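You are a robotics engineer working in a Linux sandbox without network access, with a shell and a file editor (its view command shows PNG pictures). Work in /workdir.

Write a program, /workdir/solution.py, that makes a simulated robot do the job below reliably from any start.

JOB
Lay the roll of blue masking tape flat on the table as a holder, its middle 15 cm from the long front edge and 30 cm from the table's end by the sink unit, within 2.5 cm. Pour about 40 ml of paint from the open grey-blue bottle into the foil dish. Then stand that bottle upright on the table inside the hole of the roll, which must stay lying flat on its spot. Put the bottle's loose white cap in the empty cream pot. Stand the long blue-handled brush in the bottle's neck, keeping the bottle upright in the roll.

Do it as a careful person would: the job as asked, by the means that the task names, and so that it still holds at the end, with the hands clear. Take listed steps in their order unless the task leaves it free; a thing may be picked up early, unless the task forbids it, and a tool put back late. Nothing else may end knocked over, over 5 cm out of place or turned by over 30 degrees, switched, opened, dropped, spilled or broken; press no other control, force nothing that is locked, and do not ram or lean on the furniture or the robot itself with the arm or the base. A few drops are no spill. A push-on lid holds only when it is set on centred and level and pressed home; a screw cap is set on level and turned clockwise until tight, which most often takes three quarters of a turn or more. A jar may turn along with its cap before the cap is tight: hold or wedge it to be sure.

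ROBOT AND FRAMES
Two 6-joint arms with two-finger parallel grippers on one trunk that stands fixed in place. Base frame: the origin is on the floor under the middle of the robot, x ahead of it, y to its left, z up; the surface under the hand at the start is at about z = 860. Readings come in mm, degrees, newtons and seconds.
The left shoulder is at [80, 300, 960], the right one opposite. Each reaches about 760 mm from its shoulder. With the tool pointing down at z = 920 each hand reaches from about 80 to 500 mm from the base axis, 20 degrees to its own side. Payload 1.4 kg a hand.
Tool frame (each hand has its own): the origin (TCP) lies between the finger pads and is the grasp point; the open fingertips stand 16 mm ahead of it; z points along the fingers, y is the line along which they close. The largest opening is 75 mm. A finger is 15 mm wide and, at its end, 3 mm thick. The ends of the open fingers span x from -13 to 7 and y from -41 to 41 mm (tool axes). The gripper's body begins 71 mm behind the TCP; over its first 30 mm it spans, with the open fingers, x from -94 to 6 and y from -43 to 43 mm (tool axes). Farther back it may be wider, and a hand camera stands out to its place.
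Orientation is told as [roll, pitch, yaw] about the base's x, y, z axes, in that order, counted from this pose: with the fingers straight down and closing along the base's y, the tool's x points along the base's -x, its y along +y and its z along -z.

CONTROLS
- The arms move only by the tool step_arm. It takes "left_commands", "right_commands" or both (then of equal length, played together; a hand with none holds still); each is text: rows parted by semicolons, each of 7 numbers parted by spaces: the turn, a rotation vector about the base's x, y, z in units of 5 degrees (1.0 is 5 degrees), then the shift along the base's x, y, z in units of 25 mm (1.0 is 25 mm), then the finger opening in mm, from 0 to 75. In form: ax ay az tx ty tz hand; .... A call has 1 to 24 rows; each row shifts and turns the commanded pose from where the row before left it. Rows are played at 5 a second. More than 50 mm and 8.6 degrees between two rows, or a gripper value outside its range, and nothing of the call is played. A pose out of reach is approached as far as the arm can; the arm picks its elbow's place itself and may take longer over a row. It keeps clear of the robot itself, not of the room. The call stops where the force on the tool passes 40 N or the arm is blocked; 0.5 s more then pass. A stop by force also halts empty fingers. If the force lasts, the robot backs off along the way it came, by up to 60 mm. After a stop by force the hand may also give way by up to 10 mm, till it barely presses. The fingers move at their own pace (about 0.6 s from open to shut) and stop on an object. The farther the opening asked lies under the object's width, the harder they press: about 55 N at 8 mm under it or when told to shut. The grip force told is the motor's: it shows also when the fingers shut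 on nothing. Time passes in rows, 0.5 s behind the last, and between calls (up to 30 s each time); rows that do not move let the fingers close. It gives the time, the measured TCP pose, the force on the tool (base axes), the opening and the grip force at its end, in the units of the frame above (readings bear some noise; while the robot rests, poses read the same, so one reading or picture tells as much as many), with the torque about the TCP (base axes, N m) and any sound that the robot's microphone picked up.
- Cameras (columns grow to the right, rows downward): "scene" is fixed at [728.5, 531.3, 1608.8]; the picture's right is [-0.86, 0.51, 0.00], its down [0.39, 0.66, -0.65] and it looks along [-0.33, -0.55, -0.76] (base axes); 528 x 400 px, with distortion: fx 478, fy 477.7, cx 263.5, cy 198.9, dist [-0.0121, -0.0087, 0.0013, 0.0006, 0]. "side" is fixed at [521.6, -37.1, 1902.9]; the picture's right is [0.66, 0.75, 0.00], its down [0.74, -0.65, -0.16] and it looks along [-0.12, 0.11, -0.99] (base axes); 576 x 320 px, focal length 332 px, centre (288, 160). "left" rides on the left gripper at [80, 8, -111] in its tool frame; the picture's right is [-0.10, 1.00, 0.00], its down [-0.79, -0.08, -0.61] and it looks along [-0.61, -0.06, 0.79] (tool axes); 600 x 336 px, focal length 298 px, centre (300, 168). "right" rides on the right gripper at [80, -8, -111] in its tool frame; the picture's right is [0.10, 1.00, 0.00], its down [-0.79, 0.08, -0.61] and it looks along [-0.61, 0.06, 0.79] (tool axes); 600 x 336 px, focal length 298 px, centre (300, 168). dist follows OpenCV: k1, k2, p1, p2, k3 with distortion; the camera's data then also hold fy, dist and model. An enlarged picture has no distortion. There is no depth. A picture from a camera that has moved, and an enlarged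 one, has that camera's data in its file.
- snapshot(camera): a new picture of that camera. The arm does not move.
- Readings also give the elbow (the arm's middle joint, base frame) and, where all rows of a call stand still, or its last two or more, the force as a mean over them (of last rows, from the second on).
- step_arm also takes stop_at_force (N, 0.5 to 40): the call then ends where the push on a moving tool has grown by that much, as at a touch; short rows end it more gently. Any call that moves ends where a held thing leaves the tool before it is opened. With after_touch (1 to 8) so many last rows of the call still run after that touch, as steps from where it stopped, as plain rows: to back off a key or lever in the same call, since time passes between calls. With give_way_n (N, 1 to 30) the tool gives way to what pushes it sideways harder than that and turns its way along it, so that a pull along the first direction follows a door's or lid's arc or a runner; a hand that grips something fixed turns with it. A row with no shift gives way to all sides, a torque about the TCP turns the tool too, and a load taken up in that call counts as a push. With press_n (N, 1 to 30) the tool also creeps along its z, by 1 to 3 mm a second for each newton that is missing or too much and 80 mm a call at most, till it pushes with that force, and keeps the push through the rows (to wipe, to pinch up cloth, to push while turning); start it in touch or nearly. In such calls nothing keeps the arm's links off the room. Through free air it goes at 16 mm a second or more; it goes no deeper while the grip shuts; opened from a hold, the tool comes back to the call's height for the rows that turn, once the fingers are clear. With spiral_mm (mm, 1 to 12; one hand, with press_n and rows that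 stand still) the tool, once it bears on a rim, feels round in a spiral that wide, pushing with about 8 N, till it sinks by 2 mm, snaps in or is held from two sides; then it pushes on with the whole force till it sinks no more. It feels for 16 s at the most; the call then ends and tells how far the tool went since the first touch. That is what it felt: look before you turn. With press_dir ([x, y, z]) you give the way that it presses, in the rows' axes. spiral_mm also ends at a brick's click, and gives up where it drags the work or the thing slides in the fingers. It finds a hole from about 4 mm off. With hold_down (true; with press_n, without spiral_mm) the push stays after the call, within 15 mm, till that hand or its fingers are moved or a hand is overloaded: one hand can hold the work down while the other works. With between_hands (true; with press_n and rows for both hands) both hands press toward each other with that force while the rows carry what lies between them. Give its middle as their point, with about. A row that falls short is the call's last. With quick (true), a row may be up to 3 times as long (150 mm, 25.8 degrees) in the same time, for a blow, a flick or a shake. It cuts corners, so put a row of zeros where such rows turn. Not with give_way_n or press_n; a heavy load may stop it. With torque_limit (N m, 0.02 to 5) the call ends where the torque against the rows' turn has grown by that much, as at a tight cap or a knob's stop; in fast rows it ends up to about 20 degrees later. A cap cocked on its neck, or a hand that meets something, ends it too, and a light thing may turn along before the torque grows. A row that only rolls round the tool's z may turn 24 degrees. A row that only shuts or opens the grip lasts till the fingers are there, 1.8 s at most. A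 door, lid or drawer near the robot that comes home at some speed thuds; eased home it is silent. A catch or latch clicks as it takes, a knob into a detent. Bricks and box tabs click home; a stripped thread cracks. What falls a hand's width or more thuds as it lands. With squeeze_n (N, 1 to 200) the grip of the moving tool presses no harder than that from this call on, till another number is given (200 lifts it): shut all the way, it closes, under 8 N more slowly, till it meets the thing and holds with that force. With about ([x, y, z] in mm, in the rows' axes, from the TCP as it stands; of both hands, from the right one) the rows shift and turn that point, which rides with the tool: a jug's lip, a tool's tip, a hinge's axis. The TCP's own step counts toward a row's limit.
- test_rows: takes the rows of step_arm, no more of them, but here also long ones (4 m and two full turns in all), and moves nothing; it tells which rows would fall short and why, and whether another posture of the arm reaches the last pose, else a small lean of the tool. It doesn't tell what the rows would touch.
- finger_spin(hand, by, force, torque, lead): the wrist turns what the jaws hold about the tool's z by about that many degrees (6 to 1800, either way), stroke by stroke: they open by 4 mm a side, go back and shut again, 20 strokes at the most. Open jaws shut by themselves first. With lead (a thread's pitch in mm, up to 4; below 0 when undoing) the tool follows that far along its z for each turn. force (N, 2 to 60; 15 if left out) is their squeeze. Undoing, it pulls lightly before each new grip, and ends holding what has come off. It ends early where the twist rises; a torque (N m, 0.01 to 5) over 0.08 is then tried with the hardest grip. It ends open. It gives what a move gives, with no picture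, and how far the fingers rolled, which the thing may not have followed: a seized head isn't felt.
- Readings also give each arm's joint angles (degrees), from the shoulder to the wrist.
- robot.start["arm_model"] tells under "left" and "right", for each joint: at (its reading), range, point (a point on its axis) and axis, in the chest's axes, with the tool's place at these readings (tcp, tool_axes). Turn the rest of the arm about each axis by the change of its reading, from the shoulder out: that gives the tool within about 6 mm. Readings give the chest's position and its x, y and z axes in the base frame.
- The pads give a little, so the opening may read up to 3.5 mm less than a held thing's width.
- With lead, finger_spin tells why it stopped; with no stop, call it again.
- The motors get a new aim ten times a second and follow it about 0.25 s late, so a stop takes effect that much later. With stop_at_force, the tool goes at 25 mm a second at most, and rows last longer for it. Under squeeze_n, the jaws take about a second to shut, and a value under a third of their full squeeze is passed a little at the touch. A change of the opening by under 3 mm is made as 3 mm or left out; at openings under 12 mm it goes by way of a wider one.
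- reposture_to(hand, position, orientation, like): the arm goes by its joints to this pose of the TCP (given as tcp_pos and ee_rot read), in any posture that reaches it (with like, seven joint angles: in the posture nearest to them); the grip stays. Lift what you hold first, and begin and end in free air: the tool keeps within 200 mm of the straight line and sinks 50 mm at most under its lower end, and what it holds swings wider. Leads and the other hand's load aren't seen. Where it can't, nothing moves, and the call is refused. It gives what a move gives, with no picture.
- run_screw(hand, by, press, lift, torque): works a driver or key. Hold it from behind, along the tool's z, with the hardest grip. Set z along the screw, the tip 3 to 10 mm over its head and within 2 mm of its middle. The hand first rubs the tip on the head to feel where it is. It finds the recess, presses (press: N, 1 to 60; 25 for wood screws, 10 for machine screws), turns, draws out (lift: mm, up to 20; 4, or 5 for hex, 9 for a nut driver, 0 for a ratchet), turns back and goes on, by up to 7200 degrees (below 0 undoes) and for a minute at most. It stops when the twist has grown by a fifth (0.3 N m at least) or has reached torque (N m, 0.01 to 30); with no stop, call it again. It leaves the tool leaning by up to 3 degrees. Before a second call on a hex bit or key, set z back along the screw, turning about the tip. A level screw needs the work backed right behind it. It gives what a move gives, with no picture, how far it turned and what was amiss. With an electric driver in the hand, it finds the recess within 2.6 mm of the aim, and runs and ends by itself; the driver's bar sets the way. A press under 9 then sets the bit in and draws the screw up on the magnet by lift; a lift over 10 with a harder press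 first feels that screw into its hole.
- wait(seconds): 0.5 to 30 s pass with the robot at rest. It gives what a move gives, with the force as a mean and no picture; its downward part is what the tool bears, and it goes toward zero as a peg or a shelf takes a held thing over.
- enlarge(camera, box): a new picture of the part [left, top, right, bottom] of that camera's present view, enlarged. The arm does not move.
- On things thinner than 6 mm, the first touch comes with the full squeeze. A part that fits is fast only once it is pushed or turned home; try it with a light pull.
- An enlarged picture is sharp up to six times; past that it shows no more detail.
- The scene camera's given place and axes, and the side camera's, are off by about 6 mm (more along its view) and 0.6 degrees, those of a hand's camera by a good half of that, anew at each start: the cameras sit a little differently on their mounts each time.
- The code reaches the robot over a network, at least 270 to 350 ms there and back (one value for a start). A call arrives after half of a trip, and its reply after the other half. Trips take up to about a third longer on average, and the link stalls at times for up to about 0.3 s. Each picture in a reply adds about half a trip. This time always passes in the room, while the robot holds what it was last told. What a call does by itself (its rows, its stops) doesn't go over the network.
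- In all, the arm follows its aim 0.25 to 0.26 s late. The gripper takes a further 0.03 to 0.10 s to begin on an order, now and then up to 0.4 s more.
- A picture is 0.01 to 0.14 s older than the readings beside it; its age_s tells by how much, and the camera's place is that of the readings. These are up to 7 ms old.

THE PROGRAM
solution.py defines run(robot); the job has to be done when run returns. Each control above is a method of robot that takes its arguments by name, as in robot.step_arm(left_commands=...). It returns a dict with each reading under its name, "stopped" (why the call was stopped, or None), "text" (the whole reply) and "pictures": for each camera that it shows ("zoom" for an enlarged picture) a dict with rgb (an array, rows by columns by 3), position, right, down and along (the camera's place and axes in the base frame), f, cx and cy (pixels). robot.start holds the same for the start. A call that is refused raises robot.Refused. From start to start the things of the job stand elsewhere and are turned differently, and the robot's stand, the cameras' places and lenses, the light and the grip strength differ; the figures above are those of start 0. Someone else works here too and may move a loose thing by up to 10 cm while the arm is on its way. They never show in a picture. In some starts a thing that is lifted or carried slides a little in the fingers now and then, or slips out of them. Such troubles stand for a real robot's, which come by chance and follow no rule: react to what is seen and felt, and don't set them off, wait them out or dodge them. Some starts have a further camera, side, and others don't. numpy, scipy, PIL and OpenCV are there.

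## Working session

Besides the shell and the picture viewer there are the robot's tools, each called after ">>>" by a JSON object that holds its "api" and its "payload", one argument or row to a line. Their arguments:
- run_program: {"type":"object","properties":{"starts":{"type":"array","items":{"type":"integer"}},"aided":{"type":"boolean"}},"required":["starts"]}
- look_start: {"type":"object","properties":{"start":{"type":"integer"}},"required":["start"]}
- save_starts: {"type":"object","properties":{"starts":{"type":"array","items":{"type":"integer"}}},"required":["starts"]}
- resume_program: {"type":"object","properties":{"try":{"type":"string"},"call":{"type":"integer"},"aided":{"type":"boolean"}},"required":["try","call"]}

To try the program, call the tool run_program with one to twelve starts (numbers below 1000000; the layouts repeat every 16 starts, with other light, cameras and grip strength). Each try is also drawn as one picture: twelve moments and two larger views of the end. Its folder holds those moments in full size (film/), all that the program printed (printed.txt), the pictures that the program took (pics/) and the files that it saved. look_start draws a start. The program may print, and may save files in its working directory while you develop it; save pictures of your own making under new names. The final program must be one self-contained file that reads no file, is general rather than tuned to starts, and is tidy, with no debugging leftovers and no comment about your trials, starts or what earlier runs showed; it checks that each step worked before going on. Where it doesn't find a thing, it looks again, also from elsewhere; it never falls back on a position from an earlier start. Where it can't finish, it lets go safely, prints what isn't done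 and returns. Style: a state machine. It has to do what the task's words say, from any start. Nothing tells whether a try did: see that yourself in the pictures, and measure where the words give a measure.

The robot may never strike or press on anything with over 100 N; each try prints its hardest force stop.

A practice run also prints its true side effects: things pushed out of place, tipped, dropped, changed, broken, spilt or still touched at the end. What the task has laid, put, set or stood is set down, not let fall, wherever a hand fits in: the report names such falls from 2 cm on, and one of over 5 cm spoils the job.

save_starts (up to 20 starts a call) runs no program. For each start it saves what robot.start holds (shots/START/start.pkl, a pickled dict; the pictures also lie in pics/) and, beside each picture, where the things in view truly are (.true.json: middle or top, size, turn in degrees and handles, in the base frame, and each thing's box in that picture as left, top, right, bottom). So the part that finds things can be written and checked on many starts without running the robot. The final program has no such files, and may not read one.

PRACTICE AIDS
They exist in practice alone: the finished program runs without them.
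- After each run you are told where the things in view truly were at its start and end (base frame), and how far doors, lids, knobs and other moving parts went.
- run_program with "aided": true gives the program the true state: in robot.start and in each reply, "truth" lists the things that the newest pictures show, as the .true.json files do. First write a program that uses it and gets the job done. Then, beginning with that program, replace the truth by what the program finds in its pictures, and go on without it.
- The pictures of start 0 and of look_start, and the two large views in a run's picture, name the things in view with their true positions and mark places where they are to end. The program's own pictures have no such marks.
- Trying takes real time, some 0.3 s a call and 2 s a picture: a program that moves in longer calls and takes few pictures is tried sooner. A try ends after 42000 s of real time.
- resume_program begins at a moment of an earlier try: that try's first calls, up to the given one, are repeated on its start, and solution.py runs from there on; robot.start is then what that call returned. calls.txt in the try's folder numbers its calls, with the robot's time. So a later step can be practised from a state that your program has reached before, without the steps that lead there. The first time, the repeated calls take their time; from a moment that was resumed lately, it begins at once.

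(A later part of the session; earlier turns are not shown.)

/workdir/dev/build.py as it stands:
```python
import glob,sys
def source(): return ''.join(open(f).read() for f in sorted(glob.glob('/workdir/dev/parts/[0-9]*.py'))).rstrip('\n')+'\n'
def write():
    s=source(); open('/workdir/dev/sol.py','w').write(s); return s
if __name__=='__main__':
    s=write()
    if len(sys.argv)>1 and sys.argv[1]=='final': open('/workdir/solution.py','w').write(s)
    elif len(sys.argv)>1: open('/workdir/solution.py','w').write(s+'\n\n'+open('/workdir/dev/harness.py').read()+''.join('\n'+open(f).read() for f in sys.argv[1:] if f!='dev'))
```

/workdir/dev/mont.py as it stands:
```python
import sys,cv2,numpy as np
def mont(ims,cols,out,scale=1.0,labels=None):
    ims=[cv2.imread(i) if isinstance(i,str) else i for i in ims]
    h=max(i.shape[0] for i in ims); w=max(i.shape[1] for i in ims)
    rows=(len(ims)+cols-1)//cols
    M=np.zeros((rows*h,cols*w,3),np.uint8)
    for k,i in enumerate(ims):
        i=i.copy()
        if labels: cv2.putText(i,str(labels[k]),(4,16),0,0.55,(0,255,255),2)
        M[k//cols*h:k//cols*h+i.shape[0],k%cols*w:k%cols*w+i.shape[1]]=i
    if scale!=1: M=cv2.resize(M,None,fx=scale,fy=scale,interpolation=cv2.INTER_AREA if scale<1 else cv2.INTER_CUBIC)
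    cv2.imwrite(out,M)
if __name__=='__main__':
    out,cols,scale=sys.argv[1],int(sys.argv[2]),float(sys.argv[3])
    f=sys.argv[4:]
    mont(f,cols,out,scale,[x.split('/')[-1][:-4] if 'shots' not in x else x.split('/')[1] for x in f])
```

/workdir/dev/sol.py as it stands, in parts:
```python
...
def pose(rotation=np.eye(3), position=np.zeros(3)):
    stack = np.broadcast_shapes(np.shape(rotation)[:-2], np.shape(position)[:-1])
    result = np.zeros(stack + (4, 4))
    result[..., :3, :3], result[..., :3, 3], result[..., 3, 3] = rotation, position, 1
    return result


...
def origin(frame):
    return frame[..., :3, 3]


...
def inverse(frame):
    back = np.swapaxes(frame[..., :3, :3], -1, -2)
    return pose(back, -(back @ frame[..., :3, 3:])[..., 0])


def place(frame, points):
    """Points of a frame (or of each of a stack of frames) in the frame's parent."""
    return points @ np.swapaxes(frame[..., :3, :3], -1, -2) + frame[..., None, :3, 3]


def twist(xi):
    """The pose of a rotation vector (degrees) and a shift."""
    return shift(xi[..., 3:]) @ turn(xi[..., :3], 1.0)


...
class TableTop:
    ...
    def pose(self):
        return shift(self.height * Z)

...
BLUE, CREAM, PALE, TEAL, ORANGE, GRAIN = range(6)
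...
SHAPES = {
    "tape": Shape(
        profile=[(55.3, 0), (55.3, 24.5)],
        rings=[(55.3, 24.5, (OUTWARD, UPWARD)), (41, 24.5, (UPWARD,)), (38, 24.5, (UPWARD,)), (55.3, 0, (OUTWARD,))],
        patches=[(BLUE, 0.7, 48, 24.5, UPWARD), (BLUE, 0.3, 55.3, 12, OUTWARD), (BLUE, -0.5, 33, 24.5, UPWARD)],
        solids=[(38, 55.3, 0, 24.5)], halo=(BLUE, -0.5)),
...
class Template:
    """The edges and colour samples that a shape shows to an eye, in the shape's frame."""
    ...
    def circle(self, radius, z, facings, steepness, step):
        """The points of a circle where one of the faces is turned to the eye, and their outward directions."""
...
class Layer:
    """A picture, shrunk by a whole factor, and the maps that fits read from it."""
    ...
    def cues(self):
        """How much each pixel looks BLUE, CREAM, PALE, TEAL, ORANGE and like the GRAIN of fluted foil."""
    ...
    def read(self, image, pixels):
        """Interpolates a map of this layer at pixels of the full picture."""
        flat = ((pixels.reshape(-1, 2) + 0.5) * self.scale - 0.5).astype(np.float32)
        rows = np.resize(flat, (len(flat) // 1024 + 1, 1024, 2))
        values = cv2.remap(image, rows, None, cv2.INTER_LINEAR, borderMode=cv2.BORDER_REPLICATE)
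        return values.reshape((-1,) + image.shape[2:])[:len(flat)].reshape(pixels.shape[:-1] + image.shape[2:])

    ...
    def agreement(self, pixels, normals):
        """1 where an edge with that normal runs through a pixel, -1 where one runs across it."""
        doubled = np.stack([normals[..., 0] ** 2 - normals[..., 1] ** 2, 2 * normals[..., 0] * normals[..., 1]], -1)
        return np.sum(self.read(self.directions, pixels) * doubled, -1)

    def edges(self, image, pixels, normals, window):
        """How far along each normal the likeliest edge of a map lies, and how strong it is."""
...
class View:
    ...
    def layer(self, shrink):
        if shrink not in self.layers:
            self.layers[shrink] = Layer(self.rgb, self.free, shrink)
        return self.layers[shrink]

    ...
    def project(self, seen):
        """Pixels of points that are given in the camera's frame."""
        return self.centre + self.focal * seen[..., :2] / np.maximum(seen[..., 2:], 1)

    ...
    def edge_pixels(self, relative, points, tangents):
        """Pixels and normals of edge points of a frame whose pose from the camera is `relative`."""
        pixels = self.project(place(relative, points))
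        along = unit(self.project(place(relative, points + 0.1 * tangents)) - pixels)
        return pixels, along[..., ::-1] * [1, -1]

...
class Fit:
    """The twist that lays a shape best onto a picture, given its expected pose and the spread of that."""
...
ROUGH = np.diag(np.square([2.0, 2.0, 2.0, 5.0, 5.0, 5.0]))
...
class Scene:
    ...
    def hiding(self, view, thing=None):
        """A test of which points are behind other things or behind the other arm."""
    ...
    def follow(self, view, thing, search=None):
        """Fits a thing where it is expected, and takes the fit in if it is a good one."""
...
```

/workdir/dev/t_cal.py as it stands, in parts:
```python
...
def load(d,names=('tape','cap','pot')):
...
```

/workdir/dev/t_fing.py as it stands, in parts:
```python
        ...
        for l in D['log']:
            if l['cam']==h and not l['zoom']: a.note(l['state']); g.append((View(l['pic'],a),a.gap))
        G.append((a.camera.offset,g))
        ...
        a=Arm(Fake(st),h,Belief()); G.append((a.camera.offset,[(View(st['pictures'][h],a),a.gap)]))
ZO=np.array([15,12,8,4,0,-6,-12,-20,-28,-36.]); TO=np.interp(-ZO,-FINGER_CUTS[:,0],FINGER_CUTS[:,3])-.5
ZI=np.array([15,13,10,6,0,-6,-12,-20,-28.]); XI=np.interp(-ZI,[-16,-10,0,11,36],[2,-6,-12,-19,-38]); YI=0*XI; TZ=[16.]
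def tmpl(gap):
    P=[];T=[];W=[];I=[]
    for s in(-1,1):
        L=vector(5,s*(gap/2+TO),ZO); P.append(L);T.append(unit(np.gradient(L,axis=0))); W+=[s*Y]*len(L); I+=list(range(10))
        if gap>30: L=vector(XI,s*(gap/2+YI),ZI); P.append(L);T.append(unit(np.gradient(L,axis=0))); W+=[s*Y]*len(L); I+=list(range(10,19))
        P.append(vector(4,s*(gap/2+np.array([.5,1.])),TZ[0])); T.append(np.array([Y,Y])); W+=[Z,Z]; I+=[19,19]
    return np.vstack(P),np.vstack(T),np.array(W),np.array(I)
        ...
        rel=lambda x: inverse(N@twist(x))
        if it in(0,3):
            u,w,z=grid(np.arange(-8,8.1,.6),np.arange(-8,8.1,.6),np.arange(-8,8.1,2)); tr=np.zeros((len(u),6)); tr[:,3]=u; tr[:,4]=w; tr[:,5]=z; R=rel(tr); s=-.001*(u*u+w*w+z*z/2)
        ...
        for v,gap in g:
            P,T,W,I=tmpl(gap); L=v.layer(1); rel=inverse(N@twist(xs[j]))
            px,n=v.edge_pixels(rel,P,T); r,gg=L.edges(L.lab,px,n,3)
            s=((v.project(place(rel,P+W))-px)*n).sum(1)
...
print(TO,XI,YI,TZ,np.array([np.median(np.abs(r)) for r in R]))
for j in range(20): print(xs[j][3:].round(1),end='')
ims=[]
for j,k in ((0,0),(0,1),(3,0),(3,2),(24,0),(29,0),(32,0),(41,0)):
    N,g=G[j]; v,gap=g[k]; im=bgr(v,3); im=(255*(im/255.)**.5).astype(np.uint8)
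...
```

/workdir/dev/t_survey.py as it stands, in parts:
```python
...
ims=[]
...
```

View /workdir/dev/m1.png

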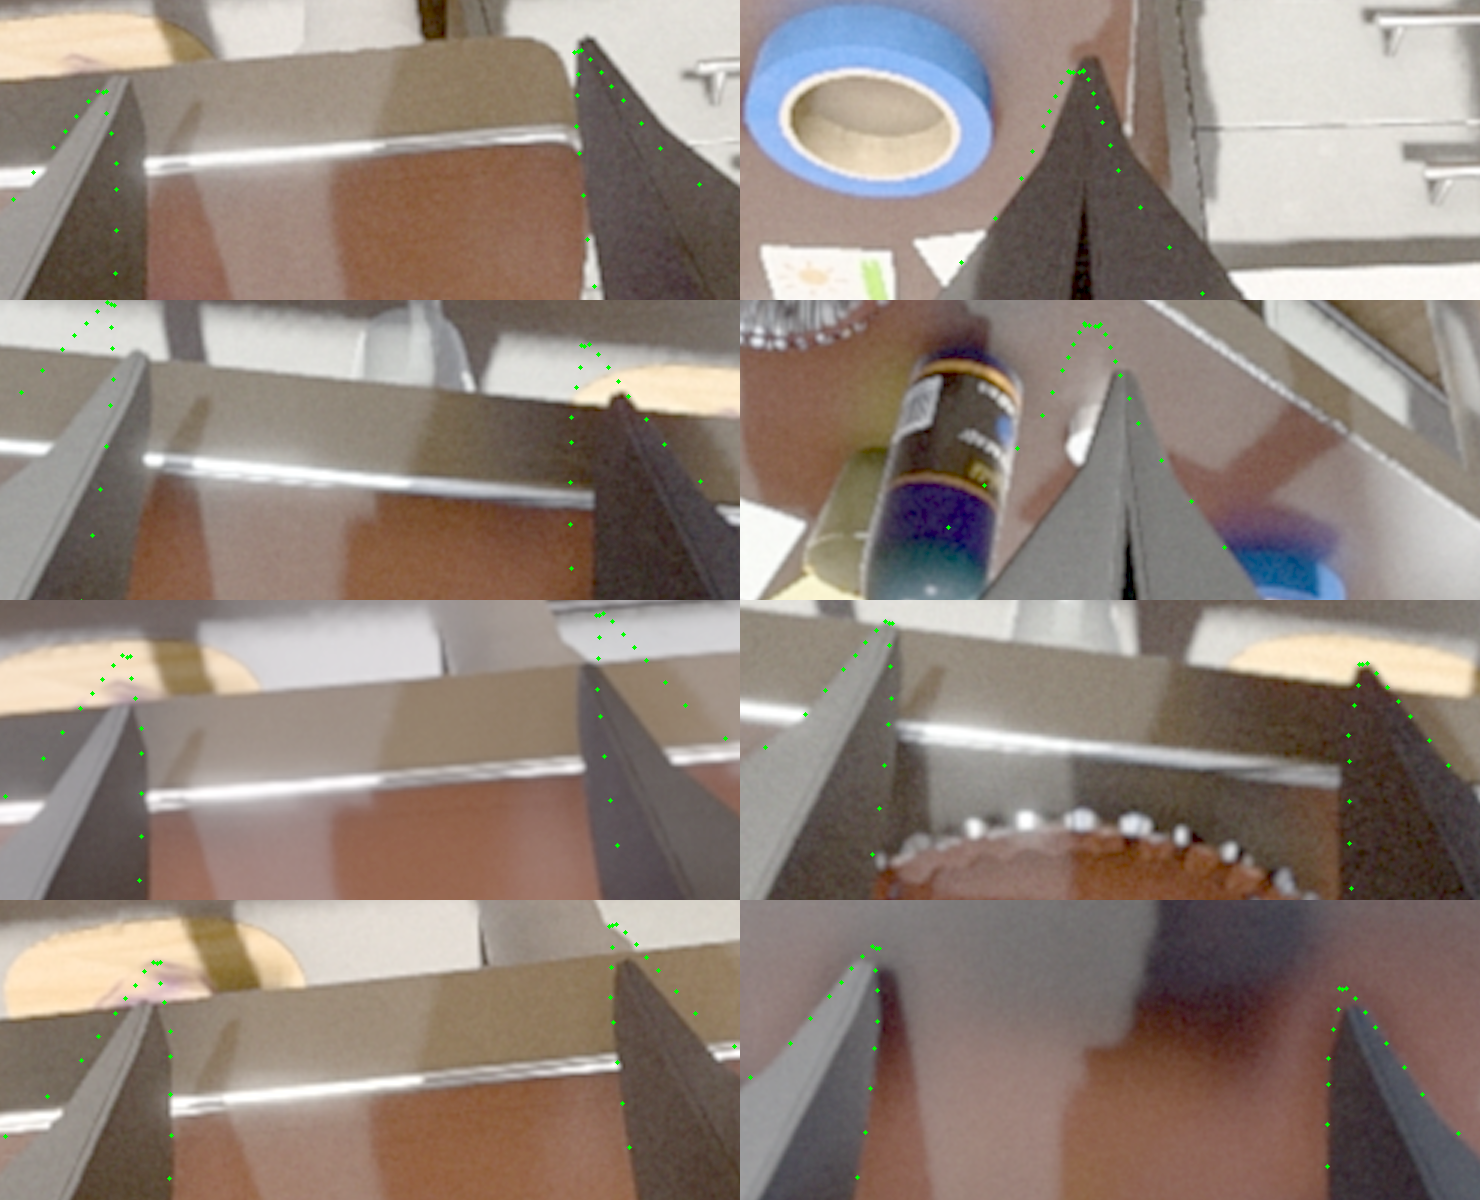

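```bash
cd /workdir/dev; sed -i 's/TO=np.interp(-ZO,-FINGER_CUTS\[:,0\],FINGER_CUTS\[:,3\])-.5/TO=np.array([1.8,2.5,3.3,4.1,5,6.5,8.5,11.5,15,18.5])/; s/YI=0\*XI/YI=np.array([0,-.5,-1,-2,-2,-2,-2,-2,-2.])/; s/if it in(0,3)/if it in(0,2,4)/' t_fing.py; python t_fing.py
```

```text
[-0.14 -0.05 -0.01 -0.81  1.87  1.65] [0.17 0.19 0.13 3.49 3.03 2.9 ] [0.85 2.18 1.98]
[-0.15 -0.05 -0.   -0.78  1.88  1.46] [0.17 0.17 0.16 3.44 3.01 2.97] [0.88 2.26 1.82]
[-0.15 -0.04 -0.   -0.44  1.95  2.07] [0.15 0.2  0.15 3.4  2.92 3.14] [1.35 2.57 3.17]
[-0.15 -0.04 -0.   -0.42  1.91  2.02] [0.15 0.18 0.15 3.37 2.92 3.21] [1.29 2.62 3.15]
[-0.14 -0.06  0.01 -0.58  1.72  2.06] [0.15 0.21 0.16 3.49 2.82 3.24] [1.22 1.53 3.13]
[-0.14 -0.07  0.01 -0.54  1.66  2.13] [0.16 0.2  0.15 3.47 2.78 3.27] [1.22 1.64 3.13]
[-0.13 -0.07 -0.01 -0.55  1.64  2.18] [0.16 0.2  0.15 3.45 2.75 3.25] [1.15 1.7  3.18]
[ 2.28  2.9   3.64  4.34  5.09  6.22  7.92 11.35 14.75 18.06] [  0.67  -2.    -6.    -8.4  -12.   -15.82 -19.76 -25.84 -31.92] [-0.42 -1.07 -1.31 -1.61 -1.97 -2.18 -2.23 -1.97 -1.7 ] [np.float64(17.340233068328562)] [0.29 0.29 0.29 0.34 0.24 0.29 0.36 0.25 0.21 0.14 0.35 0.43 0.28 0.15 0.17 0.13 0.15 0.15 0.25 0.54]
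[ 2.6 -0.   2.9][-6.6  2.2  3.3][ 5.9 -1.3 -4.3][1.6 6.1 3. ][6.7 5.8 3.3][7.  0.3 8. ][7.  7.1 7.1][-7.4  5.2 -2.5][-2.7 -1.1  8.1][ 2.5 -1.7  5.7][ 2.7 -1.5 -2.6][-1.6 -0.3  6.6][-2.5 -1.   6.4][ 4.7 -1.2  0.7][-0.  -0.3  6.7][ 1.7  6.9 -5.2][5.1 5.3 4.1][-3.7  4.1 -0.2][-1.  -1.1  8.9][1.1 0.3 3.1]
```

View /workdir/dev/m1.png

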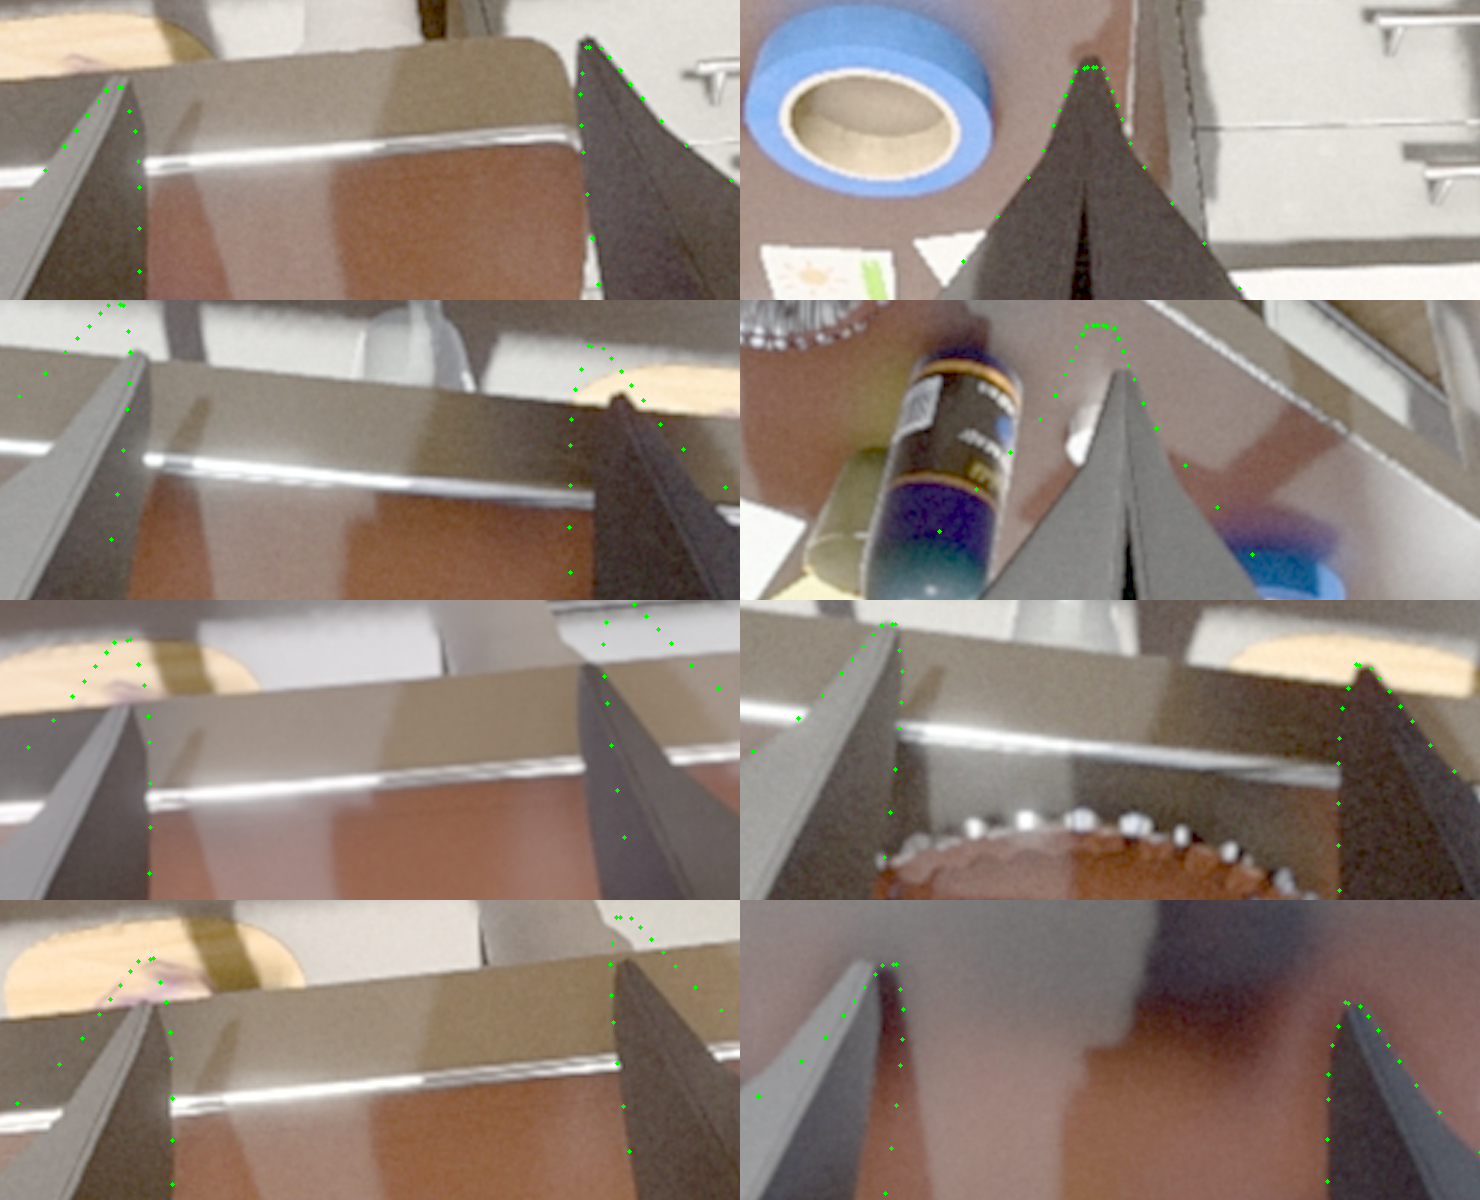

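```bash
cd /workdir/dev; sed -i 's/^G=\[\]/G=[]; View.past_fingers=lambda s,g: np.ones(s.rgb.shape[:2],bool)/' t_fing.py; python t_fing.py
```

```text
[-0.17 -0.02 -0.02 -0.2  -1.01  3.13] [0.13 0.12 0.12 1.95 1.93 3.6 ] [-0.46 -2.67  6.18]
[-0.11 -0.02 -0.04 -0.2  -0.9   3.13] [0.11 0.12 0.13 1.94 1.87 3.71] [-0.44 -2.21  6.12]
[-0.09 -0.02 -0.04 -0.22 -0.9   3.08] [0.12 0.12 0.12 1.95 1.85 3.69] [-0.46 -1.94  5.6 ]
[-0.07 -0.03 -0.04 -0.21 -0.87  3.14] [0.13 0.13 0.14 1.94 1.83 3.66] [-0.42 -1.76  5.48]
[-0.06 -0.02 -0.03 -0.21 -0.92  3.21] [0.13 0.12 0.13 1.96 1.82 3.72] [-0.41 -1.68  5.39]
[-0.07 -0.03 -0.03 -0.21 -1.02  3.33] [0.11 0.13 0.15 1.95 1.85 3.66] [-0.38 -1.96  5.11]
[-0.07 -0.02 -0.03 -0.23 -1.09  3.48] [0.12 0.13 0.15 1.94 1.84 3.61] [-0.4  -2.05  4.98]
[ 2.3   2.84  3.55  4.28  5.    6.08  7.95 11.32 14.67 18.04] [  0.67  -2.    -6.    -8.4  -12.   -15.82 -19.76 -25.84 -31.92] [-1.   -1.5  -1.49 -1.67 -2.1  -2.19 -2.13 -1.86 -1.59] [np.float64(19.486558409003024)] [0.19 0.17 0.15 0.15 0.15 0.17 0.15 0.14 0.13 0.11 0.22 0.14 0.09 0.1  0.11 0.16 0.24 0.32 0.38 0.64]
[ 2.5 -0.5  2.8][ 2.  -3.8  6.9][ 2.  -1.8  8.7][-2.1 -2.3  7.6][-0.7 -4.2  4.4][-0.8  0.7 -3.4][-1.9 -3.1  2.2][ 0.4 -2.3 -0.5][-2.8 -1.7  8.2][ 2.8 -2.1  7.2][ 1.1 -2.7  2.5][-1.6 -0.8  5.9][-2.7 -1.7  6.8][-1.4 -4.8  9.4][-1.4 -1.1  7.7][ 1.6 -2.7  0.3][-0.9 -3.2  6.4][-1.4 -2.1  5.5][-2.5 -2.   9.3][-0.2  1.4  1.6]
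```

View /workdir/dev/m1.png

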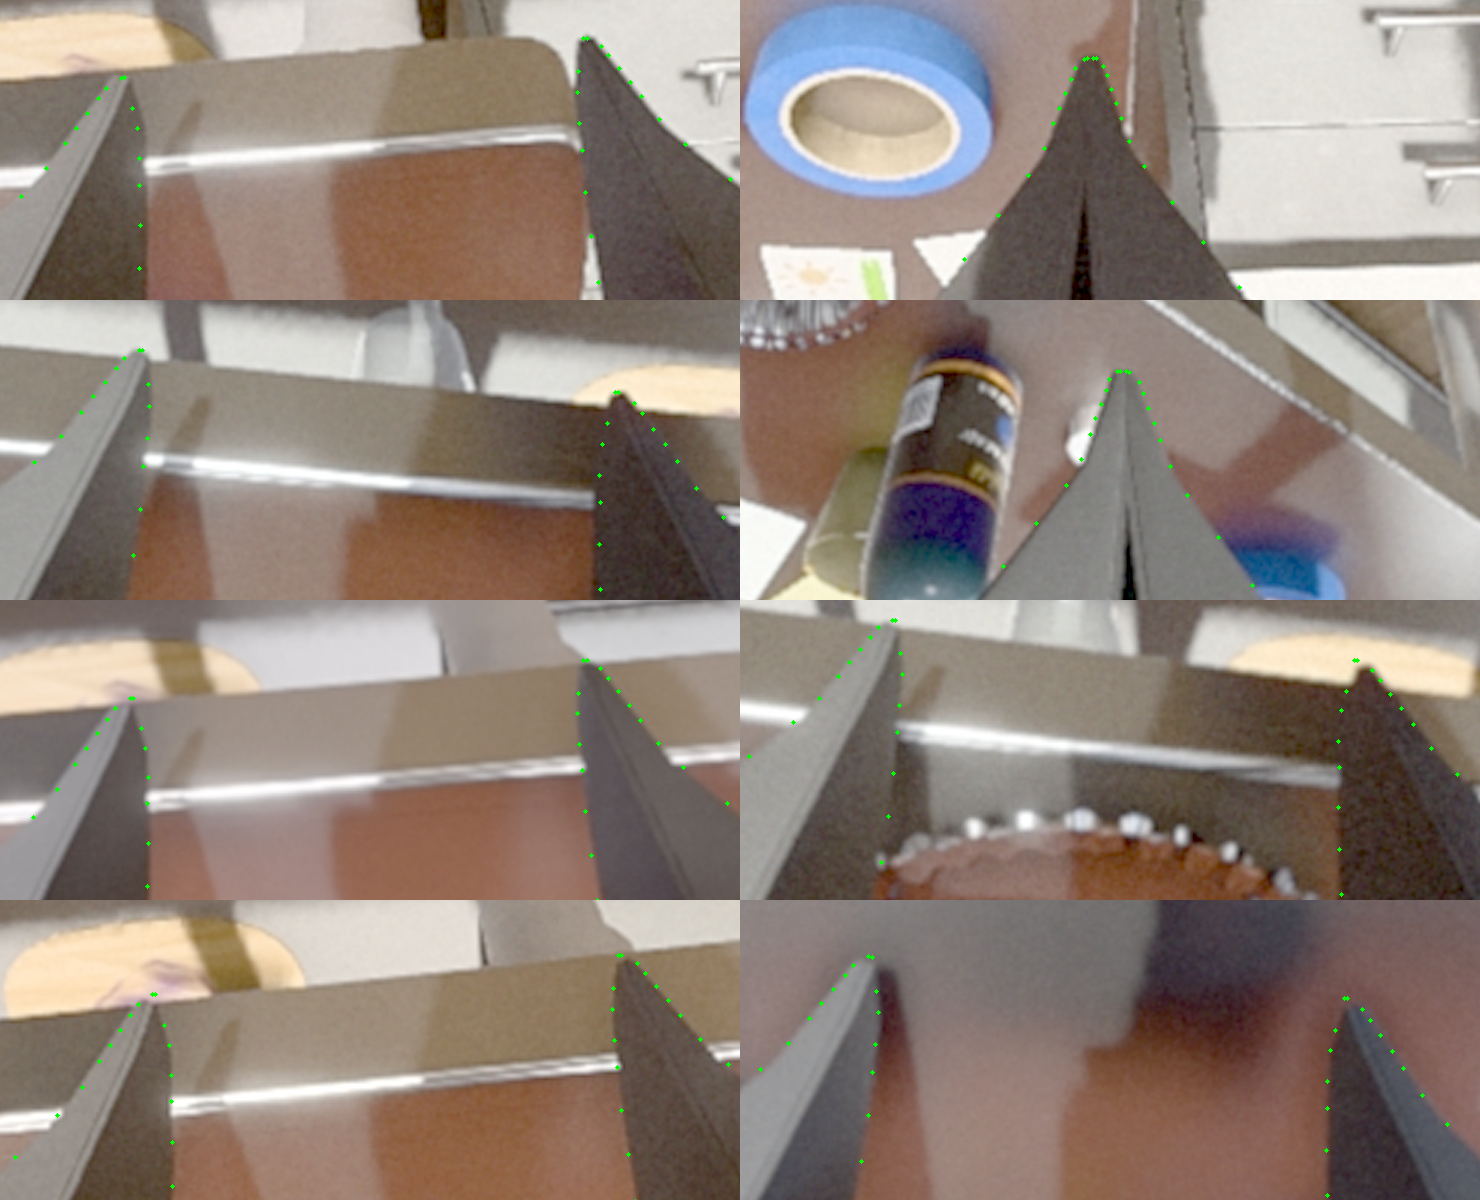

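```bash
cd /workdir/dev; python - <<'E'
s=open('t_fing.py').read()
s=s.replace("            if l['cam']==h and not l['zoom']: a.note","            if 0: a.note")
s=s.replace("TO=np.array([1.8,2.5,3.3,4.1,5,6.5,8.5,11.5,15,18.5])","TO=np.array([1.8,2.3,3,3.6,4.3,5.5,7,10,13,16.])")
s=s.replace("rel=inverse(N@twist(xs[j]))\n            px,n=v.edge_pixels(rel,P,T); r,gg=L.edges(L.lab,px,n,3)","rel=inverse(N@twist(xs[j]))\n            px,n=v.edge_pixels(rel,P,T); r,gg=L.edges(L.lab,px,n,3); r=r+((v.project(place(inverse(N),P))-v.project(place(inverse(N@twist(-mean)),P)))*n).sum(1)")
s=s.replace("((0,0),(0,1),(3,0),(3,2),(24,0),(29,0),(32,0),(41,0))","[(j,0) for j in np.argsort(Q)[[0,1,2,3,10,40]]]")
s=s.replace("for j in range(20): print(xs[j][3:].round(1),end='')","Q=[g[0][0].layer(1).agreement(*g[0][0].edge_pixels(inverse(N@twist(x)),*tmpl(75)[:2])).mean() for (N,g),x in zip(G,xs)]; print(np.sort(Q)[::4])")
open('t_fing.py','w').write(s)
E
python t_fing.py
```

```text
[ 0.06  0.   -0.03 -0.23  0.87  2.25] [0.09 0.1  0.09 1.92 1.71 3.37] [-0.41  1.12  2.2 ]
[ 0.01 -0.   -0.03 -0.25  0.28  0.81] [0.09 0.1  0.12 1.94 1.77 3.53] [-0.42  0.57  0.7 ]
[ 0.01 -0.01 -0.03 -0.3  -0.09  0.58] [0.09 0.1  0.12 1.98 1.79 3.72] [-0.42  0.19  0.36]
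[-0.01 -0.01 -0.02 -0.27 -0.19  0.39] [0.09 0.1  0.13 1.98 1.79 3.78] [-0.4   0.08  0.2 ]
[-0.02 -0.01 -0.02 -0.27 -0.22  0.4 ] [0.09 0.1  0.12 1.98 1.79 3.79] [-0.39  0.06  0.16]
[-0.02 -0.01 -0.02 -0.27 -0.24  0.38] [0.09 0.1  0.12 1.98 1.79 3.8 ] [-0.39  0.03  0.18]
[-0.03 -0.01 -0.02 -0.26 -0.24  0.35] [0.09 0.1  0.13 1.98 1.79 3.81] [-0.39  0.03  0.15]
[ 3.24  3.73  4.46  5.19  5.89  6.99  8.43 11.71 15.1  18.38] [  0.67  -2.    -6.    -8.4  -12.   -15.82 -19.76 -25.84 -31.92] [-0.19 -0.9  -0.97 -0.89 -1.34 -1.46 -1.44 -1.15 -0.86] [np.float64(16.9641207795076)] [0.27 0.24 0.23 0.23 0.26 0.28 0.3  0.3  0.26 0.28 0.31 0.18 0.21 0.31 0.38 0.38 0.42 0.47 0.46 0.39]
[0.29 0.37 0.39 0.41 0.43 0.47 0.47 0.49 0.49 0.51 0.54 0.55 0.57 0.57 0.59 0.61 0.62 0.63 0.64 0.67 0.69]
```

View /workdir/dev/m1.png

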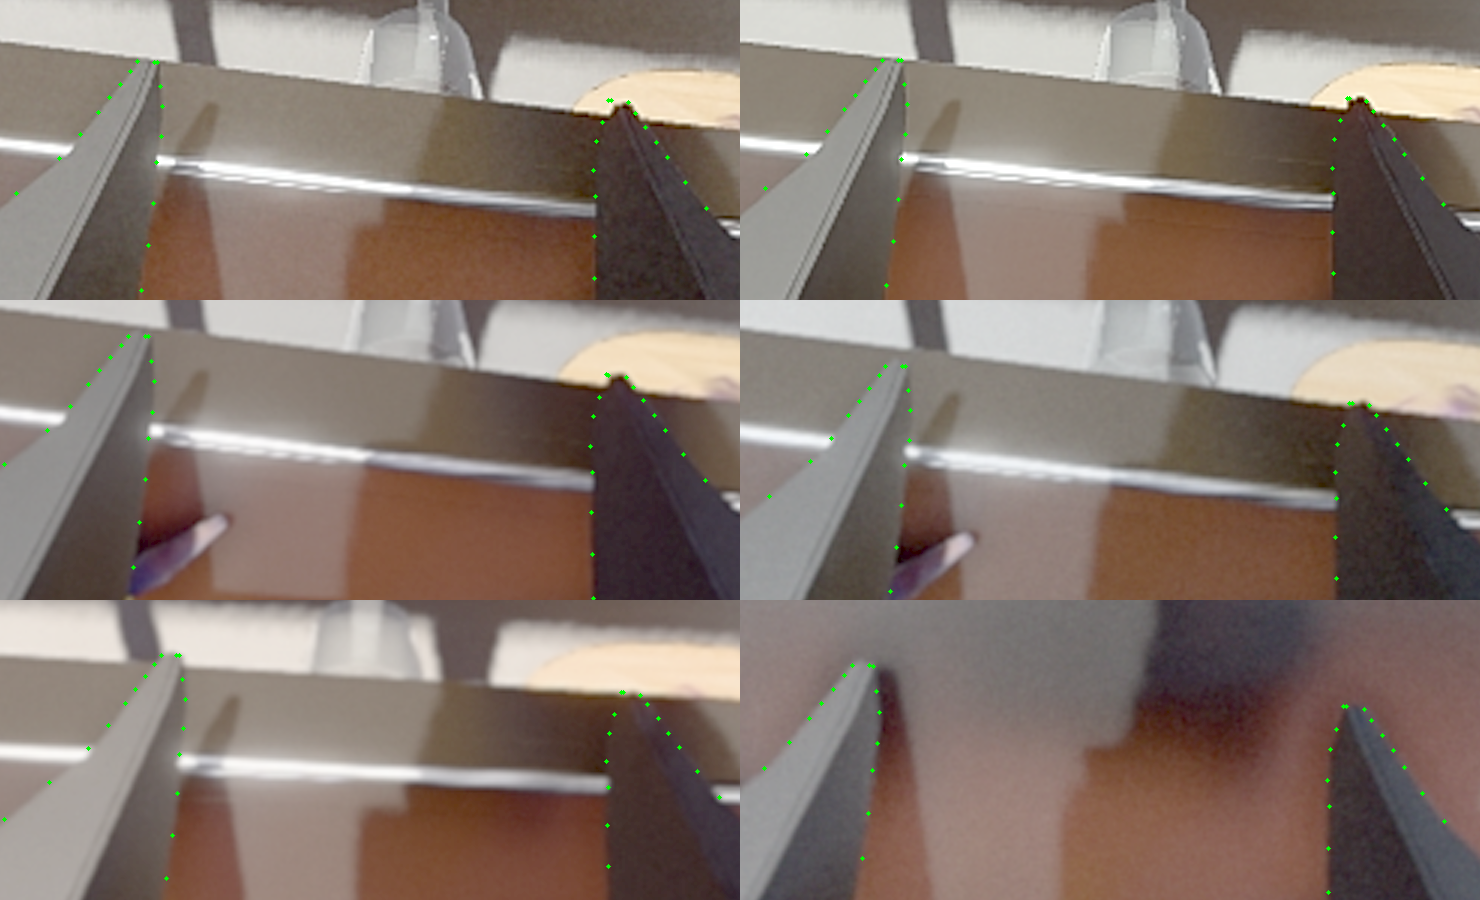

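```bash
cd /workdir/dev; cat > t_dish.py <<'E'
from t_cal import *
S=[]
for d in sorted(glob.glob('/workdir/runs/007_*')):
    D,T,sc,views=load(d)
    for v in views:
        for n in('tape','cap','pot'): sc.follow(v,sc.things[n])
        t=sc.things['dish']; f=Fit(v,t.shape,t.pose(),ROUGH,sc.hiding(v,t))
        if f.share>.85: S.append((f.distance,v.rgb,v.free,v.focal,v.centre,f.now))
pickle.dump(S,open('dish.pkl','wb')); print(len(S))
E
python t_dish.py; cat > t_dish2.py <<'E'
from dbg import *
S=pickle.load(open('dish.pkl','rb')); S.sort(key=lambda s:s[0]); ims=[]; ims2=[]
for dist,rgb,free,f,c,now in S[::max(1,len(S)//12)][:12]:
    L=Layer(rgb,free,int(np.clip(round(f/dist),1,6))); pr=lambda P: c+f*place(now,P)[:,:2]/place(now,P)[:,2:]
    t=Template(SHAPES['dish'],origin(inverse(now)),6); u=pr(t.points); m=(u.min(0)+u.max(0))/2; h=np.ptp(u,axis=0).max()*.62; k=130/h
    g=np.stack(np.meshgrid(*[np.arange(260)/k-h]*2),-1)+m
    a=(255*(L.read(L.rgb,g)[...,::-1]/255)**.7).astype(np.uint8).copy(); b=np.dstack([L.read(L.cues[...,GRAIN].astype(np.float32),g)*255]*3).astype(np.uint8)
    for p in (u-m+h)*k:
        for im in(a,b): cv2.circle(im,(int(p[0]),int(p[1])),1,(0,255,0),-1)
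    cv2.putText(a,f'{dist:.0f} {f:.0f}',(2,12),0,.45,(0,255,255)); ims.append(np.vstack([a,b]))
mont(ims,6,'m1.png')
E
python t_dish2.py
```

```text
44
```

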